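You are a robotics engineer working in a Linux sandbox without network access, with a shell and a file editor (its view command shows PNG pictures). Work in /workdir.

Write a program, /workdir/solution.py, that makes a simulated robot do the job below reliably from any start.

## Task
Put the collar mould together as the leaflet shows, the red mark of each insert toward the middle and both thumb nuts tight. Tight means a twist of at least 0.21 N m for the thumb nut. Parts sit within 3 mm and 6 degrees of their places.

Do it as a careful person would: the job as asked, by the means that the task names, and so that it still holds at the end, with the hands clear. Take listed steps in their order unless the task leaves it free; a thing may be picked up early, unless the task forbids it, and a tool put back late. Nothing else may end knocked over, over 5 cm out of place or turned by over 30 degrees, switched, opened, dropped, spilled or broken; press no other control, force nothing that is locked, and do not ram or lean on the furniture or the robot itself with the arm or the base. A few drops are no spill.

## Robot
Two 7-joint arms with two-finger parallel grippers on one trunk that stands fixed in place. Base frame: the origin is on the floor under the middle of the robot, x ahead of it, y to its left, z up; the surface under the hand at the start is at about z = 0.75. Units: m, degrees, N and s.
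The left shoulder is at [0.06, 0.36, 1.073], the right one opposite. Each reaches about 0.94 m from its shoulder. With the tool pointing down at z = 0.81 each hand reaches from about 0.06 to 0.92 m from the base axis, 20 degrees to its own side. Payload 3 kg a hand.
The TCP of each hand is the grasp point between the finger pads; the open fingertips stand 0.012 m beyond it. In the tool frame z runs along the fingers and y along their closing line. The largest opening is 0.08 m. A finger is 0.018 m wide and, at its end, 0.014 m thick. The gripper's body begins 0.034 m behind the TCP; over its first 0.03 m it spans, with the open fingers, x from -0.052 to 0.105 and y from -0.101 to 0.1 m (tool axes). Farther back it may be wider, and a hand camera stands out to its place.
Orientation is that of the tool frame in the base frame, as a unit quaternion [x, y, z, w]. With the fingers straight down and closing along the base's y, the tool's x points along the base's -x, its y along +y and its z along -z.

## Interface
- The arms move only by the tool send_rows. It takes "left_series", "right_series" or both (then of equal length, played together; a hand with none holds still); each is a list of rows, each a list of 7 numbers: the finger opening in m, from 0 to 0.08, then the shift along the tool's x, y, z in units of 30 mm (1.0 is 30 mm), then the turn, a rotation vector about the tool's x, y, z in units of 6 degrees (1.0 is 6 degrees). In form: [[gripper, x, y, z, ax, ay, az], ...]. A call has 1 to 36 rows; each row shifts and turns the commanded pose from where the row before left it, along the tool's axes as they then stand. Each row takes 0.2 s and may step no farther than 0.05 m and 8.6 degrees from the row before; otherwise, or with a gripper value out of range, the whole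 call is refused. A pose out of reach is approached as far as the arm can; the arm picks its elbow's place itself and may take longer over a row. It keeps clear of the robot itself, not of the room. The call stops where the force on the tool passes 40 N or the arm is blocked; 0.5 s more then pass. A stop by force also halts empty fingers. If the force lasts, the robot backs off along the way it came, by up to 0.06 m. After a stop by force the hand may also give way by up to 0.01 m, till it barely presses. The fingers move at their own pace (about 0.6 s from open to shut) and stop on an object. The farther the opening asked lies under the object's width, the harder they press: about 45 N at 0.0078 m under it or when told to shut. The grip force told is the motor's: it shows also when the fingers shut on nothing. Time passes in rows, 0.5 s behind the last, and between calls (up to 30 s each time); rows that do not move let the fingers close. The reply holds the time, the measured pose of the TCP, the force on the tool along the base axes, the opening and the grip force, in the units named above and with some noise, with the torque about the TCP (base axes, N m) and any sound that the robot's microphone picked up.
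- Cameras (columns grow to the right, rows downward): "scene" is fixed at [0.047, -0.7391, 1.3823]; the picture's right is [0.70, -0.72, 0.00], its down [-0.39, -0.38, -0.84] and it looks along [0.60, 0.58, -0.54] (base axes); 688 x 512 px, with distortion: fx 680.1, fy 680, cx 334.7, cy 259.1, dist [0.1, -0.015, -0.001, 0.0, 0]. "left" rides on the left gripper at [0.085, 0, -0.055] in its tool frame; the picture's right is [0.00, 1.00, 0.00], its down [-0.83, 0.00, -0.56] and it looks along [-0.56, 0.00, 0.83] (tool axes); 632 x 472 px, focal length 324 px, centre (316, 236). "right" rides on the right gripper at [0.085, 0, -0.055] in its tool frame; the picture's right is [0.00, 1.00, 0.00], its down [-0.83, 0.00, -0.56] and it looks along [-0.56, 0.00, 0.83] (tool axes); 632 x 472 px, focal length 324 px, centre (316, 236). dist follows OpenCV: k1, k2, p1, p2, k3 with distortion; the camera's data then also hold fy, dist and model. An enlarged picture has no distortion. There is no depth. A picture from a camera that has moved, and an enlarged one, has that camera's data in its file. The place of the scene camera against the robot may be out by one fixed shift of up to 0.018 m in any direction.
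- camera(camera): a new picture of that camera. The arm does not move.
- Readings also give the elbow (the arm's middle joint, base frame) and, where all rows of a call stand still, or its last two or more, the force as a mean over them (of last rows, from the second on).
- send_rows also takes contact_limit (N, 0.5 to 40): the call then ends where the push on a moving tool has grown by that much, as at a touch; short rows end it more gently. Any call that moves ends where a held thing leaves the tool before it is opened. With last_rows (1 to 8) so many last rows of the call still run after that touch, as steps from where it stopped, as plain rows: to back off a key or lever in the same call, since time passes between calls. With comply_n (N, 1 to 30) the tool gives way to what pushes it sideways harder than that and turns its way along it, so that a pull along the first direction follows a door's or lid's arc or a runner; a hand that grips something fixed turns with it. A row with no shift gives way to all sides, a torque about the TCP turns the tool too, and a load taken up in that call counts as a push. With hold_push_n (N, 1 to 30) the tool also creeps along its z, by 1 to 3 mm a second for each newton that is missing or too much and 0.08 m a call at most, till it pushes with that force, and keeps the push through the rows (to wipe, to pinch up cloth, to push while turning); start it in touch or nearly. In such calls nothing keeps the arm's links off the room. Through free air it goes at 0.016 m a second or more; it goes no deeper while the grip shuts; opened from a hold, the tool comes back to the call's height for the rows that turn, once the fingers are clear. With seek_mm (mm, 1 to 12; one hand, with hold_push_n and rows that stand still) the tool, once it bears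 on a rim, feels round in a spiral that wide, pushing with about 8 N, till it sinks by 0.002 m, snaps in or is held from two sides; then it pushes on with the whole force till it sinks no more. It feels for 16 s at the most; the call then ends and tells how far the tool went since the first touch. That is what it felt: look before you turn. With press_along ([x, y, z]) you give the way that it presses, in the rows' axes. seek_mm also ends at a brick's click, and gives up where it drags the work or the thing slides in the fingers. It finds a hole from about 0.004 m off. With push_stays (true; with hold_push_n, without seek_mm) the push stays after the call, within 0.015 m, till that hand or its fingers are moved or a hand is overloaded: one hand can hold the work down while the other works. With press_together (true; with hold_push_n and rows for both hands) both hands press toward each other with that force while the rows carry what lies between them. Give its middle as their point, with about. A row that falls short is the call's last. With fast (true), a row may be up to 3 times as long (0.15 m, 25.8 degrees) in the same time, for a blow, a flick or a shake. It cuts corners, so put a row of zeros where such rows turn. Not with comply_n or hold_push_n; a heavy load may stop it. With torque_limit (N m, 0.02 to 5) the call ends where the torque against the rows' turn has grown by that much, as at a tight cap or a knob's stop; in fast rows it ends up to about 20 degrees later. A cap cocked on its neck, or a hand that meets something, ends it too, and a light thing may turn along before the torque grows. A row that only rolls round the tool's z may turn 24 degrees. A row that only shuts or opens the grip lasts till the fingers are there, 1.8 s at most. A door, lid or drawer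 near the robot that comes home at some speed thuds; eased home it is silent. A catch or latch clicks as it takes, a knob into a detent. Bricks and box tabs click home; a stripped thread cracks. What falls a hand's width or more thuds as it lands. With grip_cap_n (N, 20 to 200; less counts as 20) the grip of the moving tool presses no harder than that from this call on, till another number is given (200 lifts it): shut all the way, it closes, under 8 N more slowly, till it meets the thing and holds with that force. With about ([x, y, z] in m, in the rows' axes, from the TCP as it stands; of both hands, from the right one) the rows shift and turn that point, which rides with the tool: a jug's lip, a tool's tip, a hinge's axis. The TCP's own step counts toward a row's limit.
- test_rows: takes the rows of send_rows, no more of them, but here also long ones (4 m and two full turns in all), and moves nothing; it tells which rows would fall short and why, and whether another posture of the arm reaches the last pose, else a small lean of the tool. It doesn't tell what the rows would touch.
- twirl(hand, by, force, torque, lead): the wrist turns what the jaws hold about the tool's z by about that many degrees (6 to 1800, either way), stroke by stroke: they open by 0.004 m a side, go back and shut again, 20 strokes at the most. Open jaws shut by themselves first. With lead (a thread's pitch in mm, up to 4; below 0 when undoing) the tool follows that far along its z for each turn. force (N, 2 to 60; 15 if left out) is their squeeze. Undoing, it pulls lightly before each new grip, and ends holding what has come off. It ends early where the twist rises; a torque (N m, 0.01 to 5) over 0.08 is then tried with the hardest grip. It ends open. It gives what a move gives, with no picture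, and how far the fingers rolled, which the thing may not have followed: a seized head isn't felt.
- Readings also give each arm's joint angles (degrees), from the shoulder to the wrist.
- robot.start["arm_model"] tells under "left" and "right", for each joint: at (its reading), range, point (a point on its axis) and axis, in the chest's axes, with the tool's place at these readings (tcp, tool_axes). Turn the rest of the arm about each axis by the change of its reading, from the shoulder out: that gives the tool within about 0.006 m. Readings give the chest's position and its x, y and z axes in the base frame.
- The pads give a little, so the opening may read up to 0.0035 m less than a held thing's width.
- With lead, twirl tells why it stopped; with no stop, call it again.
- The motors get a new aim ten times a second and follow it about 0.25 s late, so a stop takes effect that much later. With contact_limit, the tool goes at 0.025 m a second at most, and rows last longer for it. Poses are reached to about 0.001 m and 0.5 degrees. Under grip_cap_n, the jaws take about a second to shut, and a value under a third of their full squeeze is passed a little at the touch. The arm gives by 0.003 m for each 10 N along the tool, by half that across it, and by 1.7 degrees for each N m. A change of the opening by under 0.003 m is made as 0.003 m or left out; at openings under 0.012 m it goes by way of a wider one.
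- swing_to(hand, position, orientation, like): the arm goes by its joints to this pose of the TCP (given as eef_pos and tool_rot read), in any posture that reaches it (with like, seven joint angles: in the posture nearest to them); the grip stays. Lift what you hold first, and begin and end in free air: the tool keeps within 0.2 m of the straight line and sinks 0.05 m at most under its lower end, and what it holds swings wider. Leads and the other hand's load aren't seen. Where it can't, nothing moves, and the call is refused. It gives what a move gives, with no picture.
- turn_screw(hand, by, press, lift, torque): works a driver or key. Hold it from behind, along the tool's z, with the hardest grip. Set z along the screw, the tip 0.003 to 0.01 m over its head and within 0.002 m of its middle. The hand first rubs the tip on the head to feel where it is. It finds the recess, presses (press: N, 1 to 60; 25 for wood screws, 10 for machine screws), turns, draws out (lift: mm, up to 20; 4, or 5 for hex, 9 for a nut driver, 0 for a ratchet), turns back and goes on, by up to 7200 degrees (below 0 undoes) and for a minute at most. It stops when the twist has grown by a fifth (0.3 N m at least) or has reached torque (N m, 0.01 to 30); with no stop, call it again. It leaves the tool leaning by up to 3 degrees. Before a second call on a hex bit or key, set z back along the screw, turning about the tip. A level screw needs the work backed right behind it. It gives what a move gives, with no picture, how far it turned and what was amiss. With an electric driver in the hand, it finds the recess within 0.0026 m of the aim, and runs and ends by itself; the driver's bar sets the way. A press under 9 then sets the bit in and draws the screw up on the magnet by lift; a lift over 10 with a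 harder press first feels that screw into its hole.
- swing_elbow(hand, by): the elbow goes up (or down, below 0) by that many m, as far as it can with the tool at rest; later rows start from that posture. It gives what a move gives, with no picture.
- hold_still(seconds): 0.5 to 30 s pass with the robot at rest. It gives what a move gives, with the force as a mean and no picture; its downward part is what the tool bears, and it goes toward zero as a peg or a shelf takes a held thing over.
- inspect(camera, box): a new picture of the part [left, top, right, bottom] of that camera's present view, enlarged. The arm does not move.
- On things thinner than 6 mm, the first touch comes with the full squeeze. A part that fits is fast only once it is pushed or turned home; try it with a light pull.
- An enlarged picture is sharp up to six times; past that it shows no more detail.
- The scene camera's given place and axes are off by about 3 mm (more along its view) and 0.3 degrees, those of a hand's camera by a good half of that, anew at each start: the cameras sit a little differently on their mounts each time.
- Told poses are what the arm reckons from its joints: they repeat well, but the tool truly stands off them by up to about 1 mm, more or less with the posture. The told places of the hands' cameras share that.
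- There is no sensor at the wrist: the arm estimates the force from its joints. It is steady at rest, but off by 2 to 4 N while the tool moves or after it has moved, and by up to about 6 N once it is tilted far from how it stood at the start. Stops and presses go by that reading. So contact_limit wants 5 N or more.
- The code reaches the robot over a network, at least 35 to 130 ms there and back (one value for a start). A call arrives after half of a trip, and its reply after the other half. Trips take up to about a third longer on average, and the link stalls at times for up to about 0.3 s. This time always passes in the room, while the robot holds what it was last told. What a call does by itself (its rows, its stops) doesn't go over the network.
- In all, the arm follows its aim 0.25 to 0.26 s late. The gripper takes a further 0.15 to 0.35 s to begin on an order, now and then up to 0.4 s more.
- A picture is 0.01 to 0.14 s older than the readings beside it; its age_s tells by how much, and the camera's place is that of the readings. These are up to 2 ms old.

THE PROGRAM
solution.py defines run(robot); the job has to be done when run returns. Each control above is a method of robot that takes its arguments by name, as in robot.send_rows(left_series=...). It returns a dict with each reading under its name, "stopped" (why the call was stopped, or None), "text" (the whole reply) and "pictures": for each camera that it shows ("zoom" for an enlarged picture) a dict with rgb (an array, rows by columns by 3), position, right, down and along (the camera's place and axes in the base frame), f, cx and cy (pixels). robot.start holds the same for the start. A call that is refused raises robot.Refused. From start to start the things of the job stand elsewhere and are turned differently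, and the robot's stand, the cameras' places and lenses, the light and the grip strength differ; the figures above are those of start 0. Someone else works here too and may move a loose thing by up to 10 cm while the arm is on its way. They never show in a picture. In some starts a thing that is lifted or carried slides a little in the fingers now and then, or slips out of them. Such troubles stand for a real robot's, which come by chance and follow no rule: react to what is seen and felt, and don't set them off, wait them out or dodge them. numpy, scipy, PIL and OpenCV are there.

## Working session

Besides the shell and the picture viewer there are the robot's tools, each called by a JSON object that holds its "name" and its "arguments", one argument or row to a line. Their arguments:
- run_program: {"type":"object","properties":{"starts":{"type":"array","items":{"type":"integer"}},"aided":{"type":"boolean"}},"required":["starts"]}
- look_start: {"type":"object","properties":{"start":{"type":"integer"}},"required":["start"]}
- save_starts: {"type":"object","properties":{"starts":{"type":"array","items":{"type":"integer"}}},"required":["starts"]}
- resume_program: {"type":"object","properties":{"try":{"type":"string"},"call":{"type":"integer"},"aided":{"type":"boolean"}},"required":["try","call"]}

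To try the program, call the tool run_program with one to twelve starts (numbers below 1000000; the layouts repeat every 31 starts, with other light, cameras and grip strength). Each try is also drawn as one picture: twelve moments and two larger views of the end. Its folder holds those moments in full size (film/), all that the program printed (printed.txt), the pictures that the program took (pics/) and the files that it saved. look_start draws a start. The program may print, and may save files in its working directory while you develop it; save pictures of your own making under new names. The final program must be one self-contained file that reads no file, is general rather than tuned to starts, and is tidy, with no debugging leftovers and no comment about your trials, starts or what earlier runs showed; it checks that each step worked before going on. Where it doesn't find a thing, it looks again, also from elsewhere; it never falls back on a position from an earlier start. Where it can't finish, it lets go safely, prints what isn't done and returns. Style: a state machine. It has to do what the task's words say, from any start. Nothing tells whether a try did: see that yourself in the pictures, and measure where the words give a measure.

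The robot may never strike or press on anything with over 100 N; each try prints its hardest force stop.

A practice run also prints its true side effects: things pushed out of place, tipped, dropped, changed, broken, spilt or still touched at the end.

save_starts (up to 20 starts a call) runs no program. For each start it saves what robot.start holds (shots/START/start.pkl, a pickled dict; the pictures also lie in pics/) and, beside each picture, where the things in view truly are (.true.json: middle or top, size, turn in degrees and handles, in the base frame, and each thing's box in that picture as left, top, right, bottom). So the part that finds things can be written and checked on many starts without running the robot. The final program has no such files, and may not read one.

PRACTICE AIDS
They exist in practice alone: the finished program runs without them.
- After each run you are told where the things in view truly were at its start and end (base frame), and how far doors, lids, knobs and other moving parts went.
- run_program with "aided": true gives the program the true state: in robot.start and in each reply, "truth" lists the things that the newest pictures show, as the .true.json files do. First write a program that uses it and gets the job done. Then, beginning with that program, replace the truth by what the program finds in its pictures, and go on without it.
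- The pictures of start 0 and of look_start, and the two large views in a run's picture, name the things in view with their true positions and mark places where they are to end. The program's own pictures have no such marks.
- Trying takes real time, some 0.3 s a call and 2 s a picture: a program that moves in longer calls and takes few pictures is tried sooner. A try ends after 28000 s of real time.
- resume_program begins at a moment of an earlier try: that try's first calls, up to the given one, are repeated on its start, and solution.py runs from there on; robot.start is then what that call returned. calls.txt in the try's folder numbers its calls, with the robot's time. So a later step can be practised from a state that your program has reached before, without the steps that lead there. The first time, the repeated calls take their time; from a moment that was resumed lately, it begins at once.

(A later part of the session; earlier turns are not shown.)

```bash
cd /workdir && wc -l src/*.py dev/z_dev.py dev/x8.py && cat build.sh dev/exp.sh && cat src/j_job.py
```

```text
    72 src/a_head.py
   111 src/b_shape.py
   200 src/c_models.py
   207 src/d_view.py
   274 src/e_search.py
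    84 src/f_room.py
   332 src/g_plan.py
   133 src/h_hand.py
   529 src/j_job.py
    79 dev/z_dev.py
    46 dev/x8.py
  2067 total
#!/bin/bash
cd /workdir; cat src/[a-z]_*.py > solution.py
[ "$1" = final ] || cat dev/z_dev.py >> solution.py
python -m py_compile solution.py && python -m pyflakes solution.py 2>/dev/null | head
#!/bin/bash
cd /workdir; cat src/[a-z]_*.py dev/z_dev.py "$1" > solution.py; python -m py_compile solution.py


# ---------------------------------------------------------------- the job

STROKE = 260.0          # of the wrist, when it turns a nut
THREAD = 1.5            # pitch of the studs
NUT_DOWN = 54.0         # height of a nut's foot on the cover plate
NUT_OPENING = 37.5      # of the fingers, when they turn back around a nut
TWIST = 0.3             # N m that a nut has to bear without turning

# For each round of the survey: the shift ahead, the y of the left and of the right hand, and their yaw.
ROUNDS = ((0, 160, -160, 0), (0, 290, -340, 0), (30, 40, -430, 0), (-60, 310, -40, 0), (0, 200, -200, 60))


class Job:
    """The state machine. Each state is a method that returns the next one.

    survey -> hunt -> choose -> approach -> grasp -> carry -> aim -> lower -> release -> check -> choose
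    choose -> approach -> grasp -> drag -> survey, if the base has to come within reach
    choose -> take_nut -> run_down -> tighten -> choose, for a nut that stands on its stud
    Any trouble leads to recover and from there to a new survey; the last state is finish.
    """

    def __init__(self, robot):
        self.robot = robot
        self.hands = {side: Hand(robot, side) for side in SHOULDERS}
        self.seats = leaflet_steps()
        self.things = []            # all that stands on the table
        self.phantoms = []          # parts that a closer look or the fingers did not bear out
        self.shunned = []           # tool poses that did not work
        self.leads = []             # places at which a missing part may lie
        self.overviews = []         # the pictures of the last survey
        self.lost_at = np.zeros(3)
        self.room = self.pull = None
        self.base_settled = self.outdated = False
        self.hand = self.leg = self.hold = self.target = None
        self.setbacks = self.searches = self.turns = self.tries = 0

    def run(self):
        state = self.survey
        while state:
            try:
                state = state()
            except (Trouble, self.robot.Refused) as trouble:
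                print(f"{state.__name__}: {trouble}")
                self.setbacks += 1
                state = self.recover if self.setbacks <= 24 else self.finish

    # what is known

    @property
    def base(self):
        return of_kind(self.things, BASE)[0]

    def open_seats(self):
        return [seat for seat in self.seats if not seat.filled]

    def loose_nut(self):
        return next((seat for seat in of_kind(self.seats, NUT) if seat.filled and not seat.tight), None)

    def wanted(self, kind):
        return 1 if kind in (BASE, BLOCK, LEAFLET) else len(of_kind(self.open_seats(), kind))

    def missing(self):
        return [kind for kind in KINDS if len(of_kind(self.things, kind)) < self.wanted(kind)]

    def others(self, thing):
        return [other for other in self.things if other is not thing]

    def planner(self):
        return Planner(self.things, self.room, self.shunned)

    def mould_shape(self, without=None):
        shape = Shape().add(BASE.shape, np.eye(4))
        for seat in self.seats:
            if seat.filled and seat is not without:
                shape.add(seat.kind.shape, seat.offset)
        return shape

    def holding(self):
        return self.hold is not None and self.hand.opening > max(self.leg.width * 0.7, self.leg.width - 12)

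    # moves that several states share

    def park(self, hand):
        rest = tool_at([600, 290 * np.sign(SHOULDERS[hand.side][1]), 380])
        if np.linalg.norm(hand.pose[:3, 3] - rest[:3, 3]) > 20:
            hand.travel(rest, Relief(self.things))

    def take_turn(self, side):
        """Makes this hand the working one and takes the other out of its way."""
        for hand in self.hands.values():
            if hand.side != side:
                self.hand = hand
                self.park(hand)
        self.hand = self.hands[side]

    def hover(self, point, again=False):
        """Brings a hand camera above a point or, if again, to another side of it. Tells whether one gets there."""
        stands = list(itertools.product(range(0, 360, 30), (0, 15, -15, 30)))
        tools = np.array([tool_at(point + UP * 85 - (10 + 1.5 * pitch) * heading(yaw), yaw, pitch) for yaw, pitch in stands])
        yaws, pitches = np.transpose(stands)
        turns = np.abs(wrap(yaws - yaw_of(self.hand.pose))) - 75 if again else wrap(yaws - 50 * self.searches) / 3
        relief = Relief(self.things)
        costs = {side: self.planner().standing(side, tools, np.abs(turns) / 25 + np.abs(pitches) / 16, 60, relief)
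                 + (3 if again else 0.5) * (hand is not self.hand) for side, hand in self.hands.items()}
        side = min(costs, key=lambda side: costs[side].min())
        if np.isinf(costs[side].min()):
            return False
        self.take_turn(side)
        self.hand.grip = 60.0
        self.hand.travel(tools[costs[side].argmin()], relief)
        return True

    def reconsider(self, thing):
        """Forgets how a part lies, and returns the state that looks for it at that place."""
        self.things.remove(thing)
        self.leads, self.lost_at, self.outdated = [(thing.kind, thing.middle, None)], thing.middle, True
        return self.hunt

    def let_go(self):
        """Sets down what the working hand still holds, opens it and lifts it clear."""
        hand = self.hand
        if self.holding() and self.leg.thing.kind is not BASE:
            hand.send(hand.rows([at(z=8 - hand.pose[2, 3]) @ hand.pose], 5), contact_limit=8)
        self.hold = None
        if hand and hand.grip == 0:
            hand.set_grip(min(hand.opening + 14, 80))
            hand.send(hand.rows([at(z=45) @ hand.pose], 15))

    # looks that several states share

    def overview(self, hand, tool, views):
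        """Adds a picture from high above to this hand's views. The first ones also tell how its camera sits."""
        hand.grip = 80.0
        hand.travel(tool, Relief(self.things))
        views.append(hand.look())
        if self.room is None:
            start = Hand(self.robot, hand.side)
            hand.mount = find_mount([View(self.robot.start["pictures"][hand.side], start.pose, start.opening), *views])
            for view in views if hand.mount is not None else ():
                view.remount(hand.mount)

    def sight_mould(self, view, hiding=()):
        """Notes where the base is and returns its pose as this hand sees it."""
        base = self.base
        pose, share = locate([view], base, [*of_kind(self.things, BLOCK), *hiding])
        if share < BASE.doubt + 0.1:
            raise Trouble("the mould base is not where it was")
        base.pose = at(*pose[:2, 3], 0, yaw_of(pose))
        return pose

    def sight_part(self, thing):
        """Notes how a loose part lies and returns its pose as this hand sees it; None if it lies otherwise."""
        kind = thing.kind
        views = self.hand.look_closely(thing.middle + UP * kind.top / 5, 45 if thing.toppled else min(kind.width + 16, 60))
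        pose, share = locate(views, thing, self.others(thing))
        if share < (0.42 if thing.sure else 0.66):
            return None
        if kind is INSERT and not thing.toppled:
            pose, plain = toward_mark(views, pose)
            if plain < 0.1:
                self.shunned.append((self.hand.side, self.leg.grasp))
                raise Trouble("the red mark of the insert cannot be made out")
        thing.pose = settled(kind, pose)
        return pose

    def examine(self, seat):
        """Notes whether a seat is filled, or a part stands askew on it. Returns that part's pose; None if there is none."""
        kind, seat.filled = seat.kind, False
        self.base.shape = self.mould_shape()
        expected = Thing(kind, self.base.pose @ seat.offset, kind.shape)
        views = self.hand.look_closely(expected.place + UP * kind.top, min(kind.width, 44) / 2 + 18)
        mould = self.sight_mould(views[0], [expected])
        lowest = at(*seat.offset[:2, 3], NUT_DOWN) if kind is NUT else seat.offset
        shape = among(kind.shape, mould @ lowest, [Thing(BASE, mould, self.base.shape)])
        raised = shifted_best(views[-1], shape, [mould @ lowest], np.arange(0, 14, 0.5)[:, None] * UP)
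        fits = [fit(views, shape, pose, (1, 1, 3, 2, 2, 3 if kind.period else 0), 3) for pose in (mould @ seat.offset, raised)]
        pose, share = fits[int(fits[1][1] > fits[0][1] + 0.04)]
        if share < 0.52:
            return None
        pose = toward_mark(views, pose)[0] if kind is INSERT else pose
        miss = inverse(mould @ lowest) @ pose
        if span(miss[:3, 3], UP) > 2.5 or miss[2, 3] > (12 if kind is NUT else 2.5) or max(tilt_of(miss), abs(yaw_of(miss))) > 5:
            self.things.append(Thing(kind, self.base.pose @ lowest @ miss, kind.shape))
            return pose
        seat.filled, seat.offset = True, at(z=max(0, miss[2, 3]) * (kind is NUT)) @ lowest
        self.base.shape = self.mould_shape()
        return pose

    # states that look for things

    def survey(self):
        """Looks at the whole table, from more and more places until all that is needed is found."""
        views, earlier = {side: [] for side in self.hands}, self.things
        x = min(self.base.place[0] - 40, 720) if earlier else 500
        if self.hand:
            self.park(self.hand)
        for number, (ahead, *sideways, yaw) in enumerate(ROUNDS):
            for (side, hand), y in zip(self.hands.items(), sideways):
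                pitch = -8 if earlier or number else -20
                self.overview(hand, tool_at([max(x + ahead, 430), y, 325], -yaw * np.sign(y), pitch), views[side])
            search = Search(sum(views.values(), []))
            for kind in KINDS if number else KINDS[:1]:
                shape = self.mould_shape() if kind is BASE else kind.shape
                poses = [thing.pose for thing in of_kind(earlier, kind) if not thing.toppled]
                search.find(kind, self.wanted(kind), shape, poses, self.phantoms)
            if not of_kind(search.things, BASE):
                x = 500 + 70 * number
                continue
            x = min(search.things[0].place[0] - 40, 720)
            if number:
                unseen = [kind for kind in (BLOCK, LEAFLET) if not of_kind(search.things, kind)]
                self.things = search.things + [thing for thing in earlier if thing.kind in unseen]
                if not self.missing() or (earlier and number > 1 and not self.searches):
                    break
        if not of_kind(search.things, BASE):
            print("the mould base is not to be found")
            return self.finish
        if self.room is None:
            points = np.vstack([apply(thing.pose, rim_of(thing.kind)) for thing in self.things if thing.kind is not LEAFLET])
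            self.room = np.array([points.min(0), points.max(0)])[:, :2]
        self.pull, self.base_settled, self.outdated, self.overviews = None, False, False, search.views
        self.leads = [lead for kind in self.missing() if kind.hold for lead in self.leads_for(kind)]
        return self.hunt

    def leads_for(self, kind):
        """Where to look for a missing part, the likeliest first: where its tint shows, in its seats, on the mould."""
        found = [(value, point, None) for value, point in leads(self.overviews, self.things, self.room, kind)]
        found += [(0.35, apply(self.base.pose @ seat.offset, kind.middle), seat) for seat in of_kind(self.open_seats(), kind)]
        found += [(0.15, apply(self.base.pose, (x, y, 40)), None) for x in range(-100, 101, 40) for y in (-22, 22)]
        found.sort(key=lambda lead: -lead[0] - 0.25 * np.exp(-span(lead[1], self.lost_at) / 100))
        return [(kind, point, seat) for _, point, seat in found[:18 if self.searches else 8]]

    def hunt(self):
        """Looks closely, from two sides, at the next of the likely places for a missing part."""
        self.leads = [lead for lead in self.leads if lead[0] in self.missing()]
        if not self.leads:
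            return self.survey if self.outdated else self.choose
        kind, point, seat = self.leads.pop(0)
        if not self.hover(point):
            return self.hunt
        if seat:
            self.examine(seat)
            return self.hunt
        views = self.hand.look_closely(point, 55)
        if self.hover(point, again=True):
            views += self.hand.look_closely(point, 55)[::-1]
        pose = locate_part(views, kind, point, self.things)
        if pose is not None:
            thing = Thing(kind, settled(kind, pose), kind.shape, sure=True)
            if sum(span(thing.middle, phantom.middle) < 8 for phantom in of_kind(self.phantoms, kind)) < 2:
                self.things.append(thing)
                self.outdated = False
        return self.hunt

    def choose(self):
        """Settles on the next carry, in the leaflet's order."""
        self.turns += 1
        seats, planner = self.open_seats(), self.planner()
        if self.turns > 120:
            return self.finish
        if self.loose_nut():
            return self.take_nut
        if not seats:
            return self.finish
        if not self.base_settled and all(seat.kind is INSERT for seat in self.seats if seat.filled):
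            self.pull, self.base_settled = planner.best_pull(seats), True
        legs = planner.toward_pull(self.pull, seats) if self.pull else []
        if not legs:
            self.pull, legs = None, planner.toward_seat(seats[0])
        if not legs:
            print(f"no {seats[0].kind.name} is found where a hand can take it")
            self.searches, self.phantoms = self.searches + 1, []
            return self.survey if self.searches <= 4 else self.finish
        leg = self.leg = legs[0]
        leg.thing.pose, self.tries = leg.start, 0
        self.take_turn(leg.side)
        ends = leg.grasp, leg.goal @ inverse(leg.start) @ leg.grasp
        for count, end in enumerate(ends, 1):
            if not self.hand.reaches([at(z=lift) @ tool for tool in ends[:count] for lift in (50, 0, 50)]):
                self.shunned.append((leg.side, end))
                return self.choose
        return self.approach

    # states that move a part

    def approach(self):
        """Brings the open hand above the thing and looks where exactly it is."""
        hand, leg, thing = self.hand, self.leg, self.leg.thing
        hand.grip = opening_for(thing.kind, leg.width)
        hand.travel(at(z=45 + 60 * max(0, -leg.grasp[2, 0])) @ leg.grasp, Relief(self.things))
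        before = thing.middle
        pose = self.sight_mould(hand.look()) if thing.kind is BASE else self.sight_part(thing)
        if pose is None:
            print(f"the {thing.kind.name} is not where it was")
            self.phantoms.append(thing)
            return self.reconsider(thing)
        change = thing.pose @ inverse(leg.start)
        if np.linalg.norm(thing.middle - before) > 8 or np.linalg.norm(turn_vector(change[:3, :3])) > 10:
            return self.choose
        leg.grasp = at(z=apply(pose, thing.kind.middle)[2] - thing.middle[2]) @ change @ leg.grasp
        self.hold = None
        return self.grasp

    def grasp(self):
        """Goes down around the thing and shuts the fingers."""
        hand, leg, thing = self.hand, self.leg, self.leg.thing
        kind, tool = thing.kind, leg.grasp
        above = min(kind.width + 8, 40) if thing.toppled else kind.top + 18 - kind.hold
        hand.move(at(z=hand.pose[2, 3] - tool[2, 3]) @ tool, at(z=above) @ tool, step=20)
        hand.send(hand.rows([tool], 5), contact_limit=9)
        if np.linalg.norm(hand.pose[:3, 3] - tool[:3, 3]) > 3.5:
            self.shunned.append((hand.side, tool))
            raise Trouble(f"the fingers do not get around the {kind.name}")
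        hand.set_grip(0.0)
        self.hold = inverse(tool) @ thing.pose
        if not self.holding() or hand.opening > leg.width + (8 if kind is INSERT or thing.toppled else 2.5):
            self.hold = None
            self.phantoms += [thing] * (kind is not BASE)
            self.shunned.append((hand.side, tool))
            raise Trouble(f"the fingers did not take the {kind.name}")
        return self.drag if kind is BASE else self.carry

    def drag(self):
        """Pulls the base over the table."""
        hand = self.hand
        way = [pose @ inverse(self.pull.way[0]) @ hand.pose for pose in self.pull.way[1:]]
        if not hand.send(hand.rows(way, 8, 2.5)):
            hand.ease(way[-1])
        return self.release

    def carry(self):
        """Takes the part to a point above its goal from which the camera sees that goal."""
        leg, kind = self.leg, self.leg.thing.kind
        tool = leg.goal @ inverse(self.hold)
        if kind is PLATE and leg.seat:
            tool = at(*-65 * tool[:3, 1] * np.sign(tool[:3, 1] @ (tool[:3, 3] - SHOULDERS[leg.side]))) @ tool
        load = apply(self.hold, np.vstack([rim_of(kind), rim_of(kind) / 3]))
        self.hand.travel(at(z=100 * max(0, -tool[2, 0])) @ tool, Relief(self.others(leg.thing)), load)
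        self.target = leg.goal
        return self.aim if tilt_of(leg.goal) < 25 else self.lower

    def aim(self):
        """Measures how the part sits in the fingers and where its place is."""
        hand, leg, kind, seat = self.hand, self.leg, self.leg.thing.kind, self.leg.seat
        held = hand.pose @ self.hold
        low, top = seat.entry if seat else held[2, 3], apply(held, UP * kind.top)
        views = hand.look_closely((top + [*leg.goal[:2, 3], low]) / 2, 0.4 * (top[2] - low) + min(kind.width, 44) / 2 + 8)
        if not self.holding():
            raise Trouble(f"the {kind.name} has slipped from the fingers")
        hold = locate_held(views, kind, self.hold)
        if hold is not None:
            self.hold = hold
        if not seat:
            return self.lower
        if hold is None:
            raise Trouble(f"the {kind.name} cannot be made out in the fingers")
        held, before = Thing(kind, hand.pose @ hold, kind.shape), self.base.pose
        inside = inverse(before) @ leg.goal
        mould = self.sight_mould(views[0], [held])
        if kind is PLATE and span(mould[:3, 3], before[:3, 3]) < 2.5:
            mould = at(*(mould + before)[:3, 3] / 2, yaw_of(mould + before))
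        if seat.host:
            pose = mould @ seat.host.offset
            shape = among(seat.host.kind.shape, pose, [held, Thing(BASE, mould, self.mould_shape(seat.host))])
            mould = fit(views, shape, pose, (1, 1, 0.2, 0, 0, 0.3), 1.5)[0] @ inverse(seat.host.offset)
        leg.goal = self.base.pose @ inside
        self.target = at(*(mould @ inside)[:3, 3], yaw_of(mould @ inside))
        return self.lower

    def lower(self):
        """Lets the part down until it rests, feeling for the hole if it stops above it."""
        hand, leg, kind = self.hand, self.leg, self.leg.thing.kind
        aside = 1.2 * heading(137 * self.tries) * (self.tries > 1)
        tool = at(*aside) @ self.target @ inverse(self.hold)
        rim = leg.seat.entry if leg.seat else Relief(self.others(leg.thing)).height(leg.goal[:3, 3], 0)
        entry = max(0, rim - leg.goal[2, 3])

        def height():
            return hand.pose[2, 3] - tool[2, 3]

        if span(hand.pose[:3, 3], tool[:3, 3]) > 15:
            hand.move(at(z=max(0, entry + 15 - height())) @ hand.pose, at(z=entry + 15) @ tool, step=20)
        hand.move(at(z=entry + 10) @ tool, step=15)
        hand.move(at(z=entry + 4) @ tool, step=12)
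        entered = True
        if kind is PLATE and leg.seat:
            hand.send(hand.rows([at(z=entry - 6) @ tool], 3), contact_limit=7)
            hold = locate_held([hand.look()], kind, self.hold)
            entered = height() < entry - 3 and hold is not None and tilt_of(inverse(hold) @ self.hold) < 1.5
        if entered:
            hand.send(hand.rows([at(z=-4) @ tool], 4), contact_limit=8)
        for _ in range(3 if entered and entry > 2 else 0):
            before = height()
            if before < 2.2 or not self.holding():
                break
            hand.send([hand.row()] * 5, hold_push_n=10, seek_mm=1.5 if kind is PLATE else 3,
                      press_along=list(-hand.pose[2, :3]))
            if height() > before - 1:
                break
        if not self.holding():
            raise Trouble(f"the {kind.name} has slipped from the fingers")
        if height() < (2.2 if entry > 2 else 8):
            return self.release
        self.tries += 1
        if self.tries > (7 if leg.seat else 2):
            raise Trouble(f"the {kind.name} does not go down")
        hand.move(at(z=entry + 20 - height()) @ hand.pose, step=8)
        return self.carry

    def release(self):
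        """Opens the fingers and lifts them clear."""
        hand, leg = self.hand, self.leg
        hand.set_grip(opening_for(leg.thing.kind, leg.width))
        self.hold, self.lost_at, leg.thing.pose = None, leg.goal[:3, 3], leg.goal
        hand.move(at(z=15) @ hand.pose, at(z=45 + 60 * max(0, -hand.pose[2, 0])) @ hand.pose, step=15)
        if leg.seat:
            return self.check
        if leg.back or leg.thing.kind is BASE:
            return self.survey
        return self.reconsider(leg.thing) if tilt_of(leg.start) > 25 else self.choose

    def check(self):
        """Looks whether the part sits in its place."""
        seat = self.leg.seat
        self.things.remove(self.leg.thing)
        if self.examine(seat) is None:
            raise Trouble(f"the {seat.kind.name} does not show in its place")
        print(f"the {seat.kind.name} is", "in its place" if seat.filled else "askew")
        self.phantoms = []
        return self.choose

    # states that screw a nut down

    def stroke(self, angle, step, **options):
        """Takes a new grip on the nut and turns it on. Returns how far the wrist turned, and whether the twist stopped it."""
        hand, yaw = self.hand, self.hand.wound(self.target)
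        if abs(hand.wound(hand.pose) - yaw) > 1.5:
            hand.grip = NUT_OPENING
            rows = [hand.row()] + hand.roll(hand.wound(hand.pose) - yaw)
            hand.grip = 0.0
            hand.send(rows + [hand.row()])
        if abs(hand.opening - NUT.width) > 3:
            raise Trouble("the fingers do not hold the nut")
        sink = np.clip(hand.pose[2, 3] - self.target[2, 3], 0, THREAD * angle / 360)
        stopped = hand.send([hand.row((0, 0, sink))] + hand.roll(angle, step), **options)
        if stopped and "torque" not in stopped:
            raise Trouble(f"the nut cannot be turned: {stopped}")
        return yaw - hand.wound(hand.pose), bool(stopped)

    def take_nut(self):
        """Takes hold of the nut that stands on its stud, with the wrist wound back for a full stroke."""
        seat = self.loose_nut()
        place = self.lost_at = (self.base.pose @ seat.offset)[:3, 3]
        self.take_turn(min(self.hands, key=lambda side: strain(side, tool_at(place, wrist_middle(side, place)))
                           + 0.3 * (side != self.hand.side)))
        hand, yaw = self.hand, wrist_middle(self.hand.side, place) + STROKE / 2
        hand.grip = NUT_OPENING + 5
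        hand.travel(tool_at(place + UP * (NUT.hold + 40), yaw), Relief(self.things))
        pose = self.examine(seat)
        if not seat.filled:
            raise Trouble("the nut is not on its stud")
        tool = tool_at(pose[:3, 3] + UP * NUT.hold, yaw)
        hand.move(at(z=16) @ tool, step=15)
        hand.move(tool, step=5, contact_limit=9)
        hand.set_grip(0.0)
        self.target = at(z=NUT_DOWN - 1 - seat.offset[2, 3]) @ tool
        return self.run_down

    def run_down(self):
        """Spins the nut down its stud, stroke by stroke, until it meets the plate."""
        left = (self.loose_nut().offset[2, 3] - NUT_DOWN) / THREAD * 360 + 200
        left -= self.stroke(STROKE, 23.9, torque_limit=0.35, hold_push_n=4)[0]
        for _ in range(14):
            angle, stopped = self.stroke(STROKE, 23.9, torque_limit=0.35)
            left -= angle
            if left < (500 if stopped else 0) or angle < 60:
                break
        return self.tighten

    def tighten(self):
        """Turns the nut slowly until it has twice in a row withstood the twist, and looks whether it is down."""
        hand, seat, borne = self.hand, self.loose_nut(), 0
        for _ in range(9):
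            angle, stopped = self.stroke(100, 6, torque_limit=TWIST)
            borne = borne + 1 if stopped and angle < 60 else 0
            if borne == 2:
                break
        hand.set_grip(NUT_OPENING + 5)
        hand.move(at(z=15) @ hand.pose, at(z=45) @ hand.pose, step=15)
        seat.offset = at(*seat.offset[:2, 3], NUT_DOWN)
        self.examine(seat)
        if not seat.filled or seat.offset[2, 3] > NUT_DOWN + 2 or borne < 2:
            raise Trouble("the nut is not tight")
        seat.tight = True
        print("the thumb nut is tight")
        return self.choose

    # states for when things go wrong, and the last one

    def recover(self):
        """Puts back what the hand holds, or else frees it, so that the table can be looked at anew."""
        leg = self.leg
        if self.hold is not None:
            self.hand.pause(1)
            self.lost_at = self.hand.pose[:3, 3]
        if self.holding() and leg.thing.kind is not BASE and not leg.back:
            self.shunned.append((leg.side, leg.goal @ inverse(self.hold)))
            self.leg, self.tries = replace(leg, goal=leg.thing.pose, seat=None, back=True), 0
            return self.carry
        self.let_go()
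        return self.survey

    def finish(self):
        """Takes the hands out of the way and tells what is not done."""
        for step in (self.let_go, *(partial(self.park, hand) for hand in self.hands.values())):
            try:
                step()
            except (Trouble, self.robot.Refused) as trouble:
                print(f"finish: {trouble}")
        left = [f"placing a {seat.kind.name}" for seat in self.open_seats()]
        left += ["tightening a thumb nut" for seat in of_kind(self.seats, NUT) if not seat.tight]
        print("not done: " + ", ".join(left) if left else "the mould is together and both nuts are tight")
        return None


def run(robot):
    Job(robot).run()
```

```bash
cd /workdir && cat src/a_head.py src/b_shape.py src/c_models.py
```

```text
"""Puts the collar mould together with two arms, guided by the hand cameras.

Lengths are in millimetres and angles in degrees. The world frame is the robot's base
frame with z = 0 on the table. A pose is a 4 x 4 matrix.
"""
import itertools
from dataclasses import dataclass, replace
from functools import cached_property, lru_cache, partial

import cv2
import numpy as np
from scipy.spatial import ConvexHull
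from scipy.spatial.transform import Rotation

TABLE_ORIGIN = np.array([0.0, 0.0, 750.0])
UP = np.array([0.0, 0.0, 1.0])


# ---------------------------------------------------------------- poses

def turn(vector):
    """Rotation matrix of a rotation vector given in degrees."""
    return Rotation.from_rotvec(np.radians(vector)).as_matrix()


def turn_vector(matrix):
    return np.degrees(Rotation.from_matrix(matrix).as_rotvec())


def frame(position, rotation=np.eye(3)):
    result = np.eye(4)
    result[:3, :3], result[:3, 3] = rotation, position
    return result


def at(x=0.0, y=0.0, z=0.0, yaw=0.0):
    c, s = np.cos(np.radians(yaw)), np.sin(np.radians(yaw))
    return np.array([[c, -s, 0, x], [s, c, 0, y], [0, 0, 1, z], [0, 0, 0, 1.0]])


def apply(pose, points):
    return np.asarray(points, float) @ pose[:3, :3].T + pose[:3, 3]


def inverse(pose):
    return frame(-pose[:3, :3].T @ pose[:3, 3], pose[:3, :3].T)


def yaw_of(pose):
    return np.degrees(np.arctan2(-pose[0, 1], pose[1, 1]))


def tilt_of(pose):
    return np.degrees(np.arccos(np.clip(pose[2, 2], -1, 1)))


def wrap(angle, period=360.0):
    return (angle + period / 2) % period - period / 2


def heading(angle):
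    return np.array([np.cos(np.radians(angle)), np.sin(np.radians(angle)), 0.0])


def span(a, b):
    """Distance along the table between two points."""
    return float(np.hypot(a[0] - b[0], a[1] - b[1]))


def unit(vectors):
    return vectors / (np.linalg.norm(vectors, axis=-1, keepdims=True) + 1e-9)


# ---------------------------------------------------------------- shapes

def ring(radius, x=0.0, sides=24):
    angles = np.arange(sides) * 2 * np.pi / sides
    return np.stack([x + radius * np.cos(angles), radius * np.sin(angles)], 1)


def hexagon(across_flats, x=0.0):
    return ring(across_flats / np.sqrt(3), x, 6)


def rectangle(length, width, corner=0.0):
    a, b = length / 2, width / 2
    if not corner:
        return np.array([(a, b), (-a, b), (-a, -b), (a, -b)])
    half = np.array([(a, b - corner), (a - corner, b), (corner - a, b), (-a, b - corner)])
    return np.vstack([half, -half])


def lifted(outline, z):
    return np.column_stack([outline, np.full(len(outline), float(z))])


class Shape:
    """What a camera sees of a thing: its edges, its round stems and the solids that hide edges."""

    def __init__(self):
        self.points = np.zeros((0, 3))
        self.tangents = np.zeros((0, 3))
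        self.sunken = np.zeros(0, bool)
        self.stems = []
        self.solids = []

    def _edges(self, points, tangents, sunken=False):
        self.points = np.vstack([self.points, points])
        self.tangents = np.vstack([self.tangents, np.broadcast_to(tangents, points.shape)])
        self.sunken = np.append(self.sunken, np.full(len(points), sunken))
        return self

    def line(self, a, b, step=2.0, sunken=False):
        a, b = np.array(a, float), np.array(b, float)
        count = max(1, int(round(np.linalg.norm(b - a) / step)))
        share = (np.arange(count)[:, None] + 0.5) / count
        return self._edges(a + share * (b - a), unit(b - a), sunken)

    def loop(self, outline, z, step=2.0, sunken=False):
        corners = lifted(outline, z)
        for a, b in zip(corners, np.roll(corners, -1, 0)):
            self.line(a, b, step, sunken)
        return self

    def circle(self, diameter, z, x=0.0, count=24, sunken=False):
        rim = ring(1.0, 0.0, count)
        points = lifted(rim * diameter / 2 + [x, 0], z)
        return self._edges(points, lifted(rim[:, ::-1] * [-1, 1], 0), sunken)

    def solid(self, corners):
        corners = np.array(corners, float)
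        planes = np.unique(np.round(ConvexHull(corners).equations, 6), axis=0)
        self.solids.append((corners, planes))
        return self

    def prism(self, outline, bottom, top):
        return self.solid(np.vstack([lifted(outline, bottom), lifted(outline, top)]))

    def stem(self, diameter, bottom, top, x=0.0):
        self.stems.append((np.array([x, 0, bottom], float), np.array([x, 0, top], float), diameter / 2))
        return self.prism(ring(diameter / 2, x, 16), bottom, top)

    def add(self, other, pose, edges=True):
        if edges:
            self.points = np.vstack([self.points, apply(pose, other.points)])
            self.tangents = np.vstack([self.tangents, other.tangents @ pose[:3, :3].T])
            self.sunken = np.append(self.sunken, other.sunken)
            self.stems += [(apply(pose, a), apply(pose, b), r) for a, b, r in other.stems]
        self.solids += [(apply(pose, corners), planes @ inverse(pose)) for corners, planes in other.solids]
        return self

    def hides(self, points, eye, grown):
        """Which points lie behind or within the solids, seen from the eye."""
        hidden = np.zeros(len(points), bool)
        for _, planes in self.solids:
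            start = points @ planes[:, :3].T + planes[:, 3] - grown
            end = planes[:, :3] @ eye + planes[:, 3] - grown
            crossing = start / np.where(np.abs(start - end) < 1e-9, 1e-9, start - end)
            enters = np.where(start > 0, np.where(end > 0, 2.0, crossing), 0.0).max(1)
            leaves = np.where((start <= 0) & (end > 0), crossing, 1.0).min(1)
            hidden |= enters < leaves
        return hidden

    def seen_from(self, eye):
        """Edge points and tangents that the eye, given in the shape's frame, can see."""
        points, tangents, sunken = [self.points], [self.tangents], [self.sunken]
        for a, b, radius in self.stems:
            axis = unit(b - a)
            toward = (eye - a) - axis * ((eye - a) @ axis)
            near = min(1.0, radius / (np.linalg.norm(toward) + 1e-9))
            count = max(3, int(np.linalg.norm(b - a) / 1.5))
            share = (np.arange(count)[:, None] + 0.5) / count
            for side in (-1, 1) if near < 1 else ():
                out = near * unit(toward) + side * np.sqrt(1 - near ** 2) * np.cross(axis, unit(toward))
                points.append(a + share * (b - a) + radius * out)
                tangents.append(np.tile(axis, (count, 1)))
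                sunken.append(np.zeros(count, bool))
        points, tangents, sunken = np.vstack(points), np.vstack(tangents), np.concatenate(sunken)
        visible = (sunken & (unit(eye - points)[:, 2] > 0.3)) | ~self.hides(points, eye, -0.4)
        return points[visible], tangents[visible]

    def corners(self):
        return np.vstack([corners for corners, _ in self.solids])


# ---------------------------------------------------------------- the parts

def fingers(opening):
    """Both fingers in the tool's frame, with the edges of their pads."""
    shape = Shape()
    for side in (-1, 1):
        def point(x, y, z):
            return x, side * (opening / 2 + y), z
        shape.line(point(9, 1, 9.5), point(9, 13, 9.5), 0.7)
        shape.line(point(9, 9.25, 8.5), point(9, 9.25, -4.5), 1).line(point(9, 14.1, 8.5), point(9, 14.1, -4.5), 1)
        shape.line(point(9, 1, -5.3), point(9, 8, -5.3), 1).line(point(-9, 1, -5.3), point(-9, 5, -5.3), 1)
        shape.line(point(-9, 0, 0), point(-9, 0, -5), 1)
        shape.solid([point(x, y, z) for x in (-9, 9) for y in (0, 14.1) for z in (-5.3, 9.5)])
        shape.solid([point(x, y, -5.3) for x in (-9, 9) for y in (7, 16)]
                    + [point(x, y, -40) for x in (-13, 13) for y in (18, 36)])
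    return shape


POCKET, GUIDE_HOLE, STUD = 36.3, 74.2, 98.3
CORE_HOLES = (-84.5, -45.0)
PIN_HEIGHT = 41.0
LEAFLET_SLOPE = 55.5
PRINTED_BUSH = (102.0, 26.6)


def base_shape():
    outline = rectangle(240, 96, 5)
    shape = Shape().loop(outline, 30, 3).prism(outline, 0, 30)
    for side in (-1, 1):
        shape.loop(hexagon(45.6, side * POCKET), 30).circle(13, 30, side * GUIDE_HOLE)
        shape.stem(18, 30, 42, side * STUD).stem(7.9, 42, 69, side * STUD).circle(18, 42, side * STUD, 16)
        shape.line((-9, side * 2.4, 42), (9, side * 2.4, 42), 1.2)
    return shape.loop(rectangle(19, 16), 42).prism(rectangle(19, 16), 30, 42)


def insert_shape():
    shape = Shape().loop(hexagon(43.4), 25.5, 1.5).loop(hexagon(43.8), 0.3, 1.5).loop(hexagon(30.6), 25.5, 1.5)
    for corner in hexagon(43.9):
        shape.line((*corner, 2), (*corner, 24))
    return shape.circle(9.5, 18.4, sunken=True).circle(9.5, 0.2).prism(hexagon(43.6), 0.2, 25.4)


def pin_shape(diameter, tip):
    levels = ((tip, 0), (diameter, 3), (diameter, PIN_HEIGHT - 3), (tip, PIN_HEIGHT))
    shape = Shape().stem(diameter, 3, PIN_HEIGHT - 3)
    for width, z in levels:
        shape.circle(width, max(z, 0.3))
    return shape.solid(np.vstack([lifted(ring(width / 2, sides=8), z) for width, z in levels]))


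def plate_shape():
    outline = rectangle(230, 55.6, 4)
    shape = Shape().loop(outline, 11.8, 3).circle(15.1, 11.8).prism(outline, 0, 11.6)
    for side in (-1, 1):
        shape.circle(10.9, 11.8, side * POCKET).circle(13.6, 11.8, side * GUIDE_HOLE).circle(10, 11.8, side * STUD)
    return shape


def bush_shape():
    shape = Shape().circle(23, 22.8, count=48).circle(24, 12, count=48).circle(10.9, 22.8).circle(13.8, 1.2)
    return shape.circle(12, 0.2).stem(24, 12, 22.4).stem(13.8, 0.4, 12)


def nut_shape():
    shape = Shape().circle(30, 17.7, count=48).circle(30.4, 8.2, count=48).circle(8.4, 17.9, count=32, sunken=True)
    return shape.circle(17, 0.2, count=32).circle(8.4, 0.2).stem(30.5, 8.4, 17.3).stem(17, 0.2, 8.4)


def block_shape():
    shape = Shape().loop(rectangle(196, 52), 17, 3).prism(rectangle(196, 52), 0, 17)
    return shape.circle(13, 17)


def leaflet_shape():
    """The sloping sheet with its boldest print. Its foot runs along x, and it leans toward y."""
    sheet = Shape()
    sheet.add(Shape().loop(rectangle(172, 67, 3), 0, 5).loop(rectangle(164, 38), 0, 5), at(102, 47))
    sheet.add(Shape().circle(20, 0, -70.5, 12).circle(17, 0, 0, 12).circle(20, 0, 70.5, 12), at(102, 47))
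    for a, b in (((-175, 52), (-175, 38)), ((-175, 38), (-48, 14)), ((-48, 14), (-31, 42))):
        sheet.line((*a, 0), (*b, 0), 4)
    shape = Shape().add(sheet, frame([0, 0, 0], turn([LEAFLET_SLOPE, 0, 0])))
    return shape.solid([(x, y, z) for x in (-213, 213) for y, z in ((0, 0), (195, 0), (195, 267), (183, 267))])


@dataclass(frozen=True, eq=False)
class Kind:
    name: str
    shape: Shape
    count: int
    tint: str
    period: float           # turn after which its outline repeats; 0 for a round thing
    top: float              # height of the face by which it is recognised
    face: np.ndarray        # outline of that face
    doubt: float            # share of its edges that has to be found
    width: float = 0.0      # between the fingers
    hold: float = 0.0       # height of the grasp point above its foot
    sunk: float = 0.0       # length of its foot that the fingers have to leave free
    tilts: tuple = (0,)     # at which it can come to rest
    lean: float = 0.0       # from which it falls back on its foot

    @property
    def middle(self):
        return UP * self.shape.points[:, 2].max() / 2


BASE = Kind("mould base", base_shape(), 1, "steel", 180, 30, rectangle(240, 96, 5), 0.35, 18, 44)
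BLOCK = Kind("pin block", block_shape(), 1, "blue", 180, 17, rectangle(196, 52), 0.45)
LEAFLET = Kind("leaflet", leaflet_shape(), 1, "copper", 360, 38.7, ring(6), 0.42)
PLATE = Kind("cover plate", plate_shape(), 1, "steel", 180, 11.8, rectangle(230, 56), 0.5, 56, 15)
INSERT = Kind("cavity insert", insert_shape(), 2, "brass", 60, 25.5, hexagon(43), 0.35, 44, 28, 4, (0, 90, 180), 30)
NUT = Kind("thumb nut", nut_shape(), 2, "brass", 0, 17.8, ring(14), 0.3, 30.5, 19, 7, (0, 48, 90, 180), 18)
BUSH = Kind("sprue bush", bush_shape(), 1, "copper", 0, 22.8, ring(11), 0.3, 24, 26, 12, (0, 67, 90, 180), 9)
GUIDE_PIN = Kind("guide pin", pin_shape(11.95, 8.6), 2, "black", 0, 38, ring(4), 0.2, 12, 37, 20, (0, 90))
CORE_PIN = Kind("core pin", pin_shape(9.05, 5.7), 2, "steel", 0, 38, ring(4), 0.16, 9, 40, 20, (0, 90))
KINDS = (BASE, BLOCK, LEAFLET, PLATE, INSERT, NUT, BUSH, GUIDE_PIN, CORE_PIN)
PINS = (GUIDE_PIN, CORE_PIN)
END_FOR_END = frame(UP * PIN_HEIGHT, turn([180, 0, 0]))     # a pin is the same either way up
FLOORS = (0, 17, 30, 42, 54)    # the table and the tops of the pin block, the base, the inserts and the plate
PERCHES = (0, 8, 17, 24, 30, 36, 42, 48, 54, 62, 70)     # heights of the lowest point of a part that leans on them


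def grounded(kind, rotation):
    """The pose of a part that is turned like this and rests on the table, its middle over the origin."""
    x, y, _ = rotation @ kind.middle
    return frame([-x, -y, -(kind.shape.corners() @ rotation[2]).min()], rotation)


@lru_cache(None)
def at_rest(kind, tilt):
    return grounded(kind, turn([0, tilt, 0]) @ turn(UP * 30 * (kind is INSERT and tilt == 90)))


def bearing(pose):
    """The direction along the table in which a part's top leans or, if it does not lean, its yaw."""
    return np.degrees(np.arctan2(pose[1, 2], pose[0, 2])) if 25 < tilt_of(pose) < 155 else yaw_of(pose)


def settled(kind, pose):
    """A measured pose, put right on the floor and at the tilt at which the part evidently rests."""
    x, y, z = apply(pose, kind.middle)
    for floor, tilt in itertools.product(FLOORS, kind.tilts):
        rest = at(x, y, floor, bearing(pose)) @ at_rest(kind, tilt)
        if abs(tilt - tilt_of(pose)) < 6 and abs(apply(rest, kind.middle)[2] - z) < 2.5:
            return rest
    return pose


@dataclass(eq=False)
class Thing:
    kind: Kind
    pose: np.ndarray
    shape: Shape
    sure: bool = False      # it was seen closely from two sides

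    @property
    def place(self):
        return self.pose[:3, 3]

    @property
    def middle(self):
        return apply(self.pose, self.kind.middle)

    @property
    def toppled(self):
        return tilt_of(self.pose) > 25


@dataclass(eq=False)
class Seat:
    """A part's place in the mould."""
    kind: Kind
    offset: np.ndarray      # in the base's frame
    entry: float            # height of the part's foot at which it meets the mould
    host: object = None     # the seat of the part that has the hole for it
    filled: bool = False
    tight: bool = False


def leaflet_steps():
    inserts = [Seat(INSERT, at(side * POCKET, 0, 16, 90 + side * 90), 30) for side in (-1, 1)]
    plate = Seat(PLATE, at(0, 0, 42), 70)
    return (inserts + [Seat(CORE_PIN, insert.offset, 35, insert) for insert in inserts]
            + [Seat(GUIDE_PIN, at(side * GUIDE_HOLE, 0, 16), 30) for side in (-1, 1)]
            + [plate, Seat(BUSH, at(0, 0, 42), 54, plate)]
            + [Seat(NUT, at(side * STUD, 0, 63), 70) for side in (-1, 1)])


def of_kind(things, kind):
    return [thing for thing in things if thing.kind is kind]


def among(shape, pose, others):
    """A shape at this pose, with the things around it that may hide its edges."""
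    result = Shape().add(shape, np.eye(4))
    for other in others:
        if span(other.place, pose[:3, 3]) < 260:
            result.add(other.shape, inverse(pose) @ other.pose, edges=False)
    return result
```

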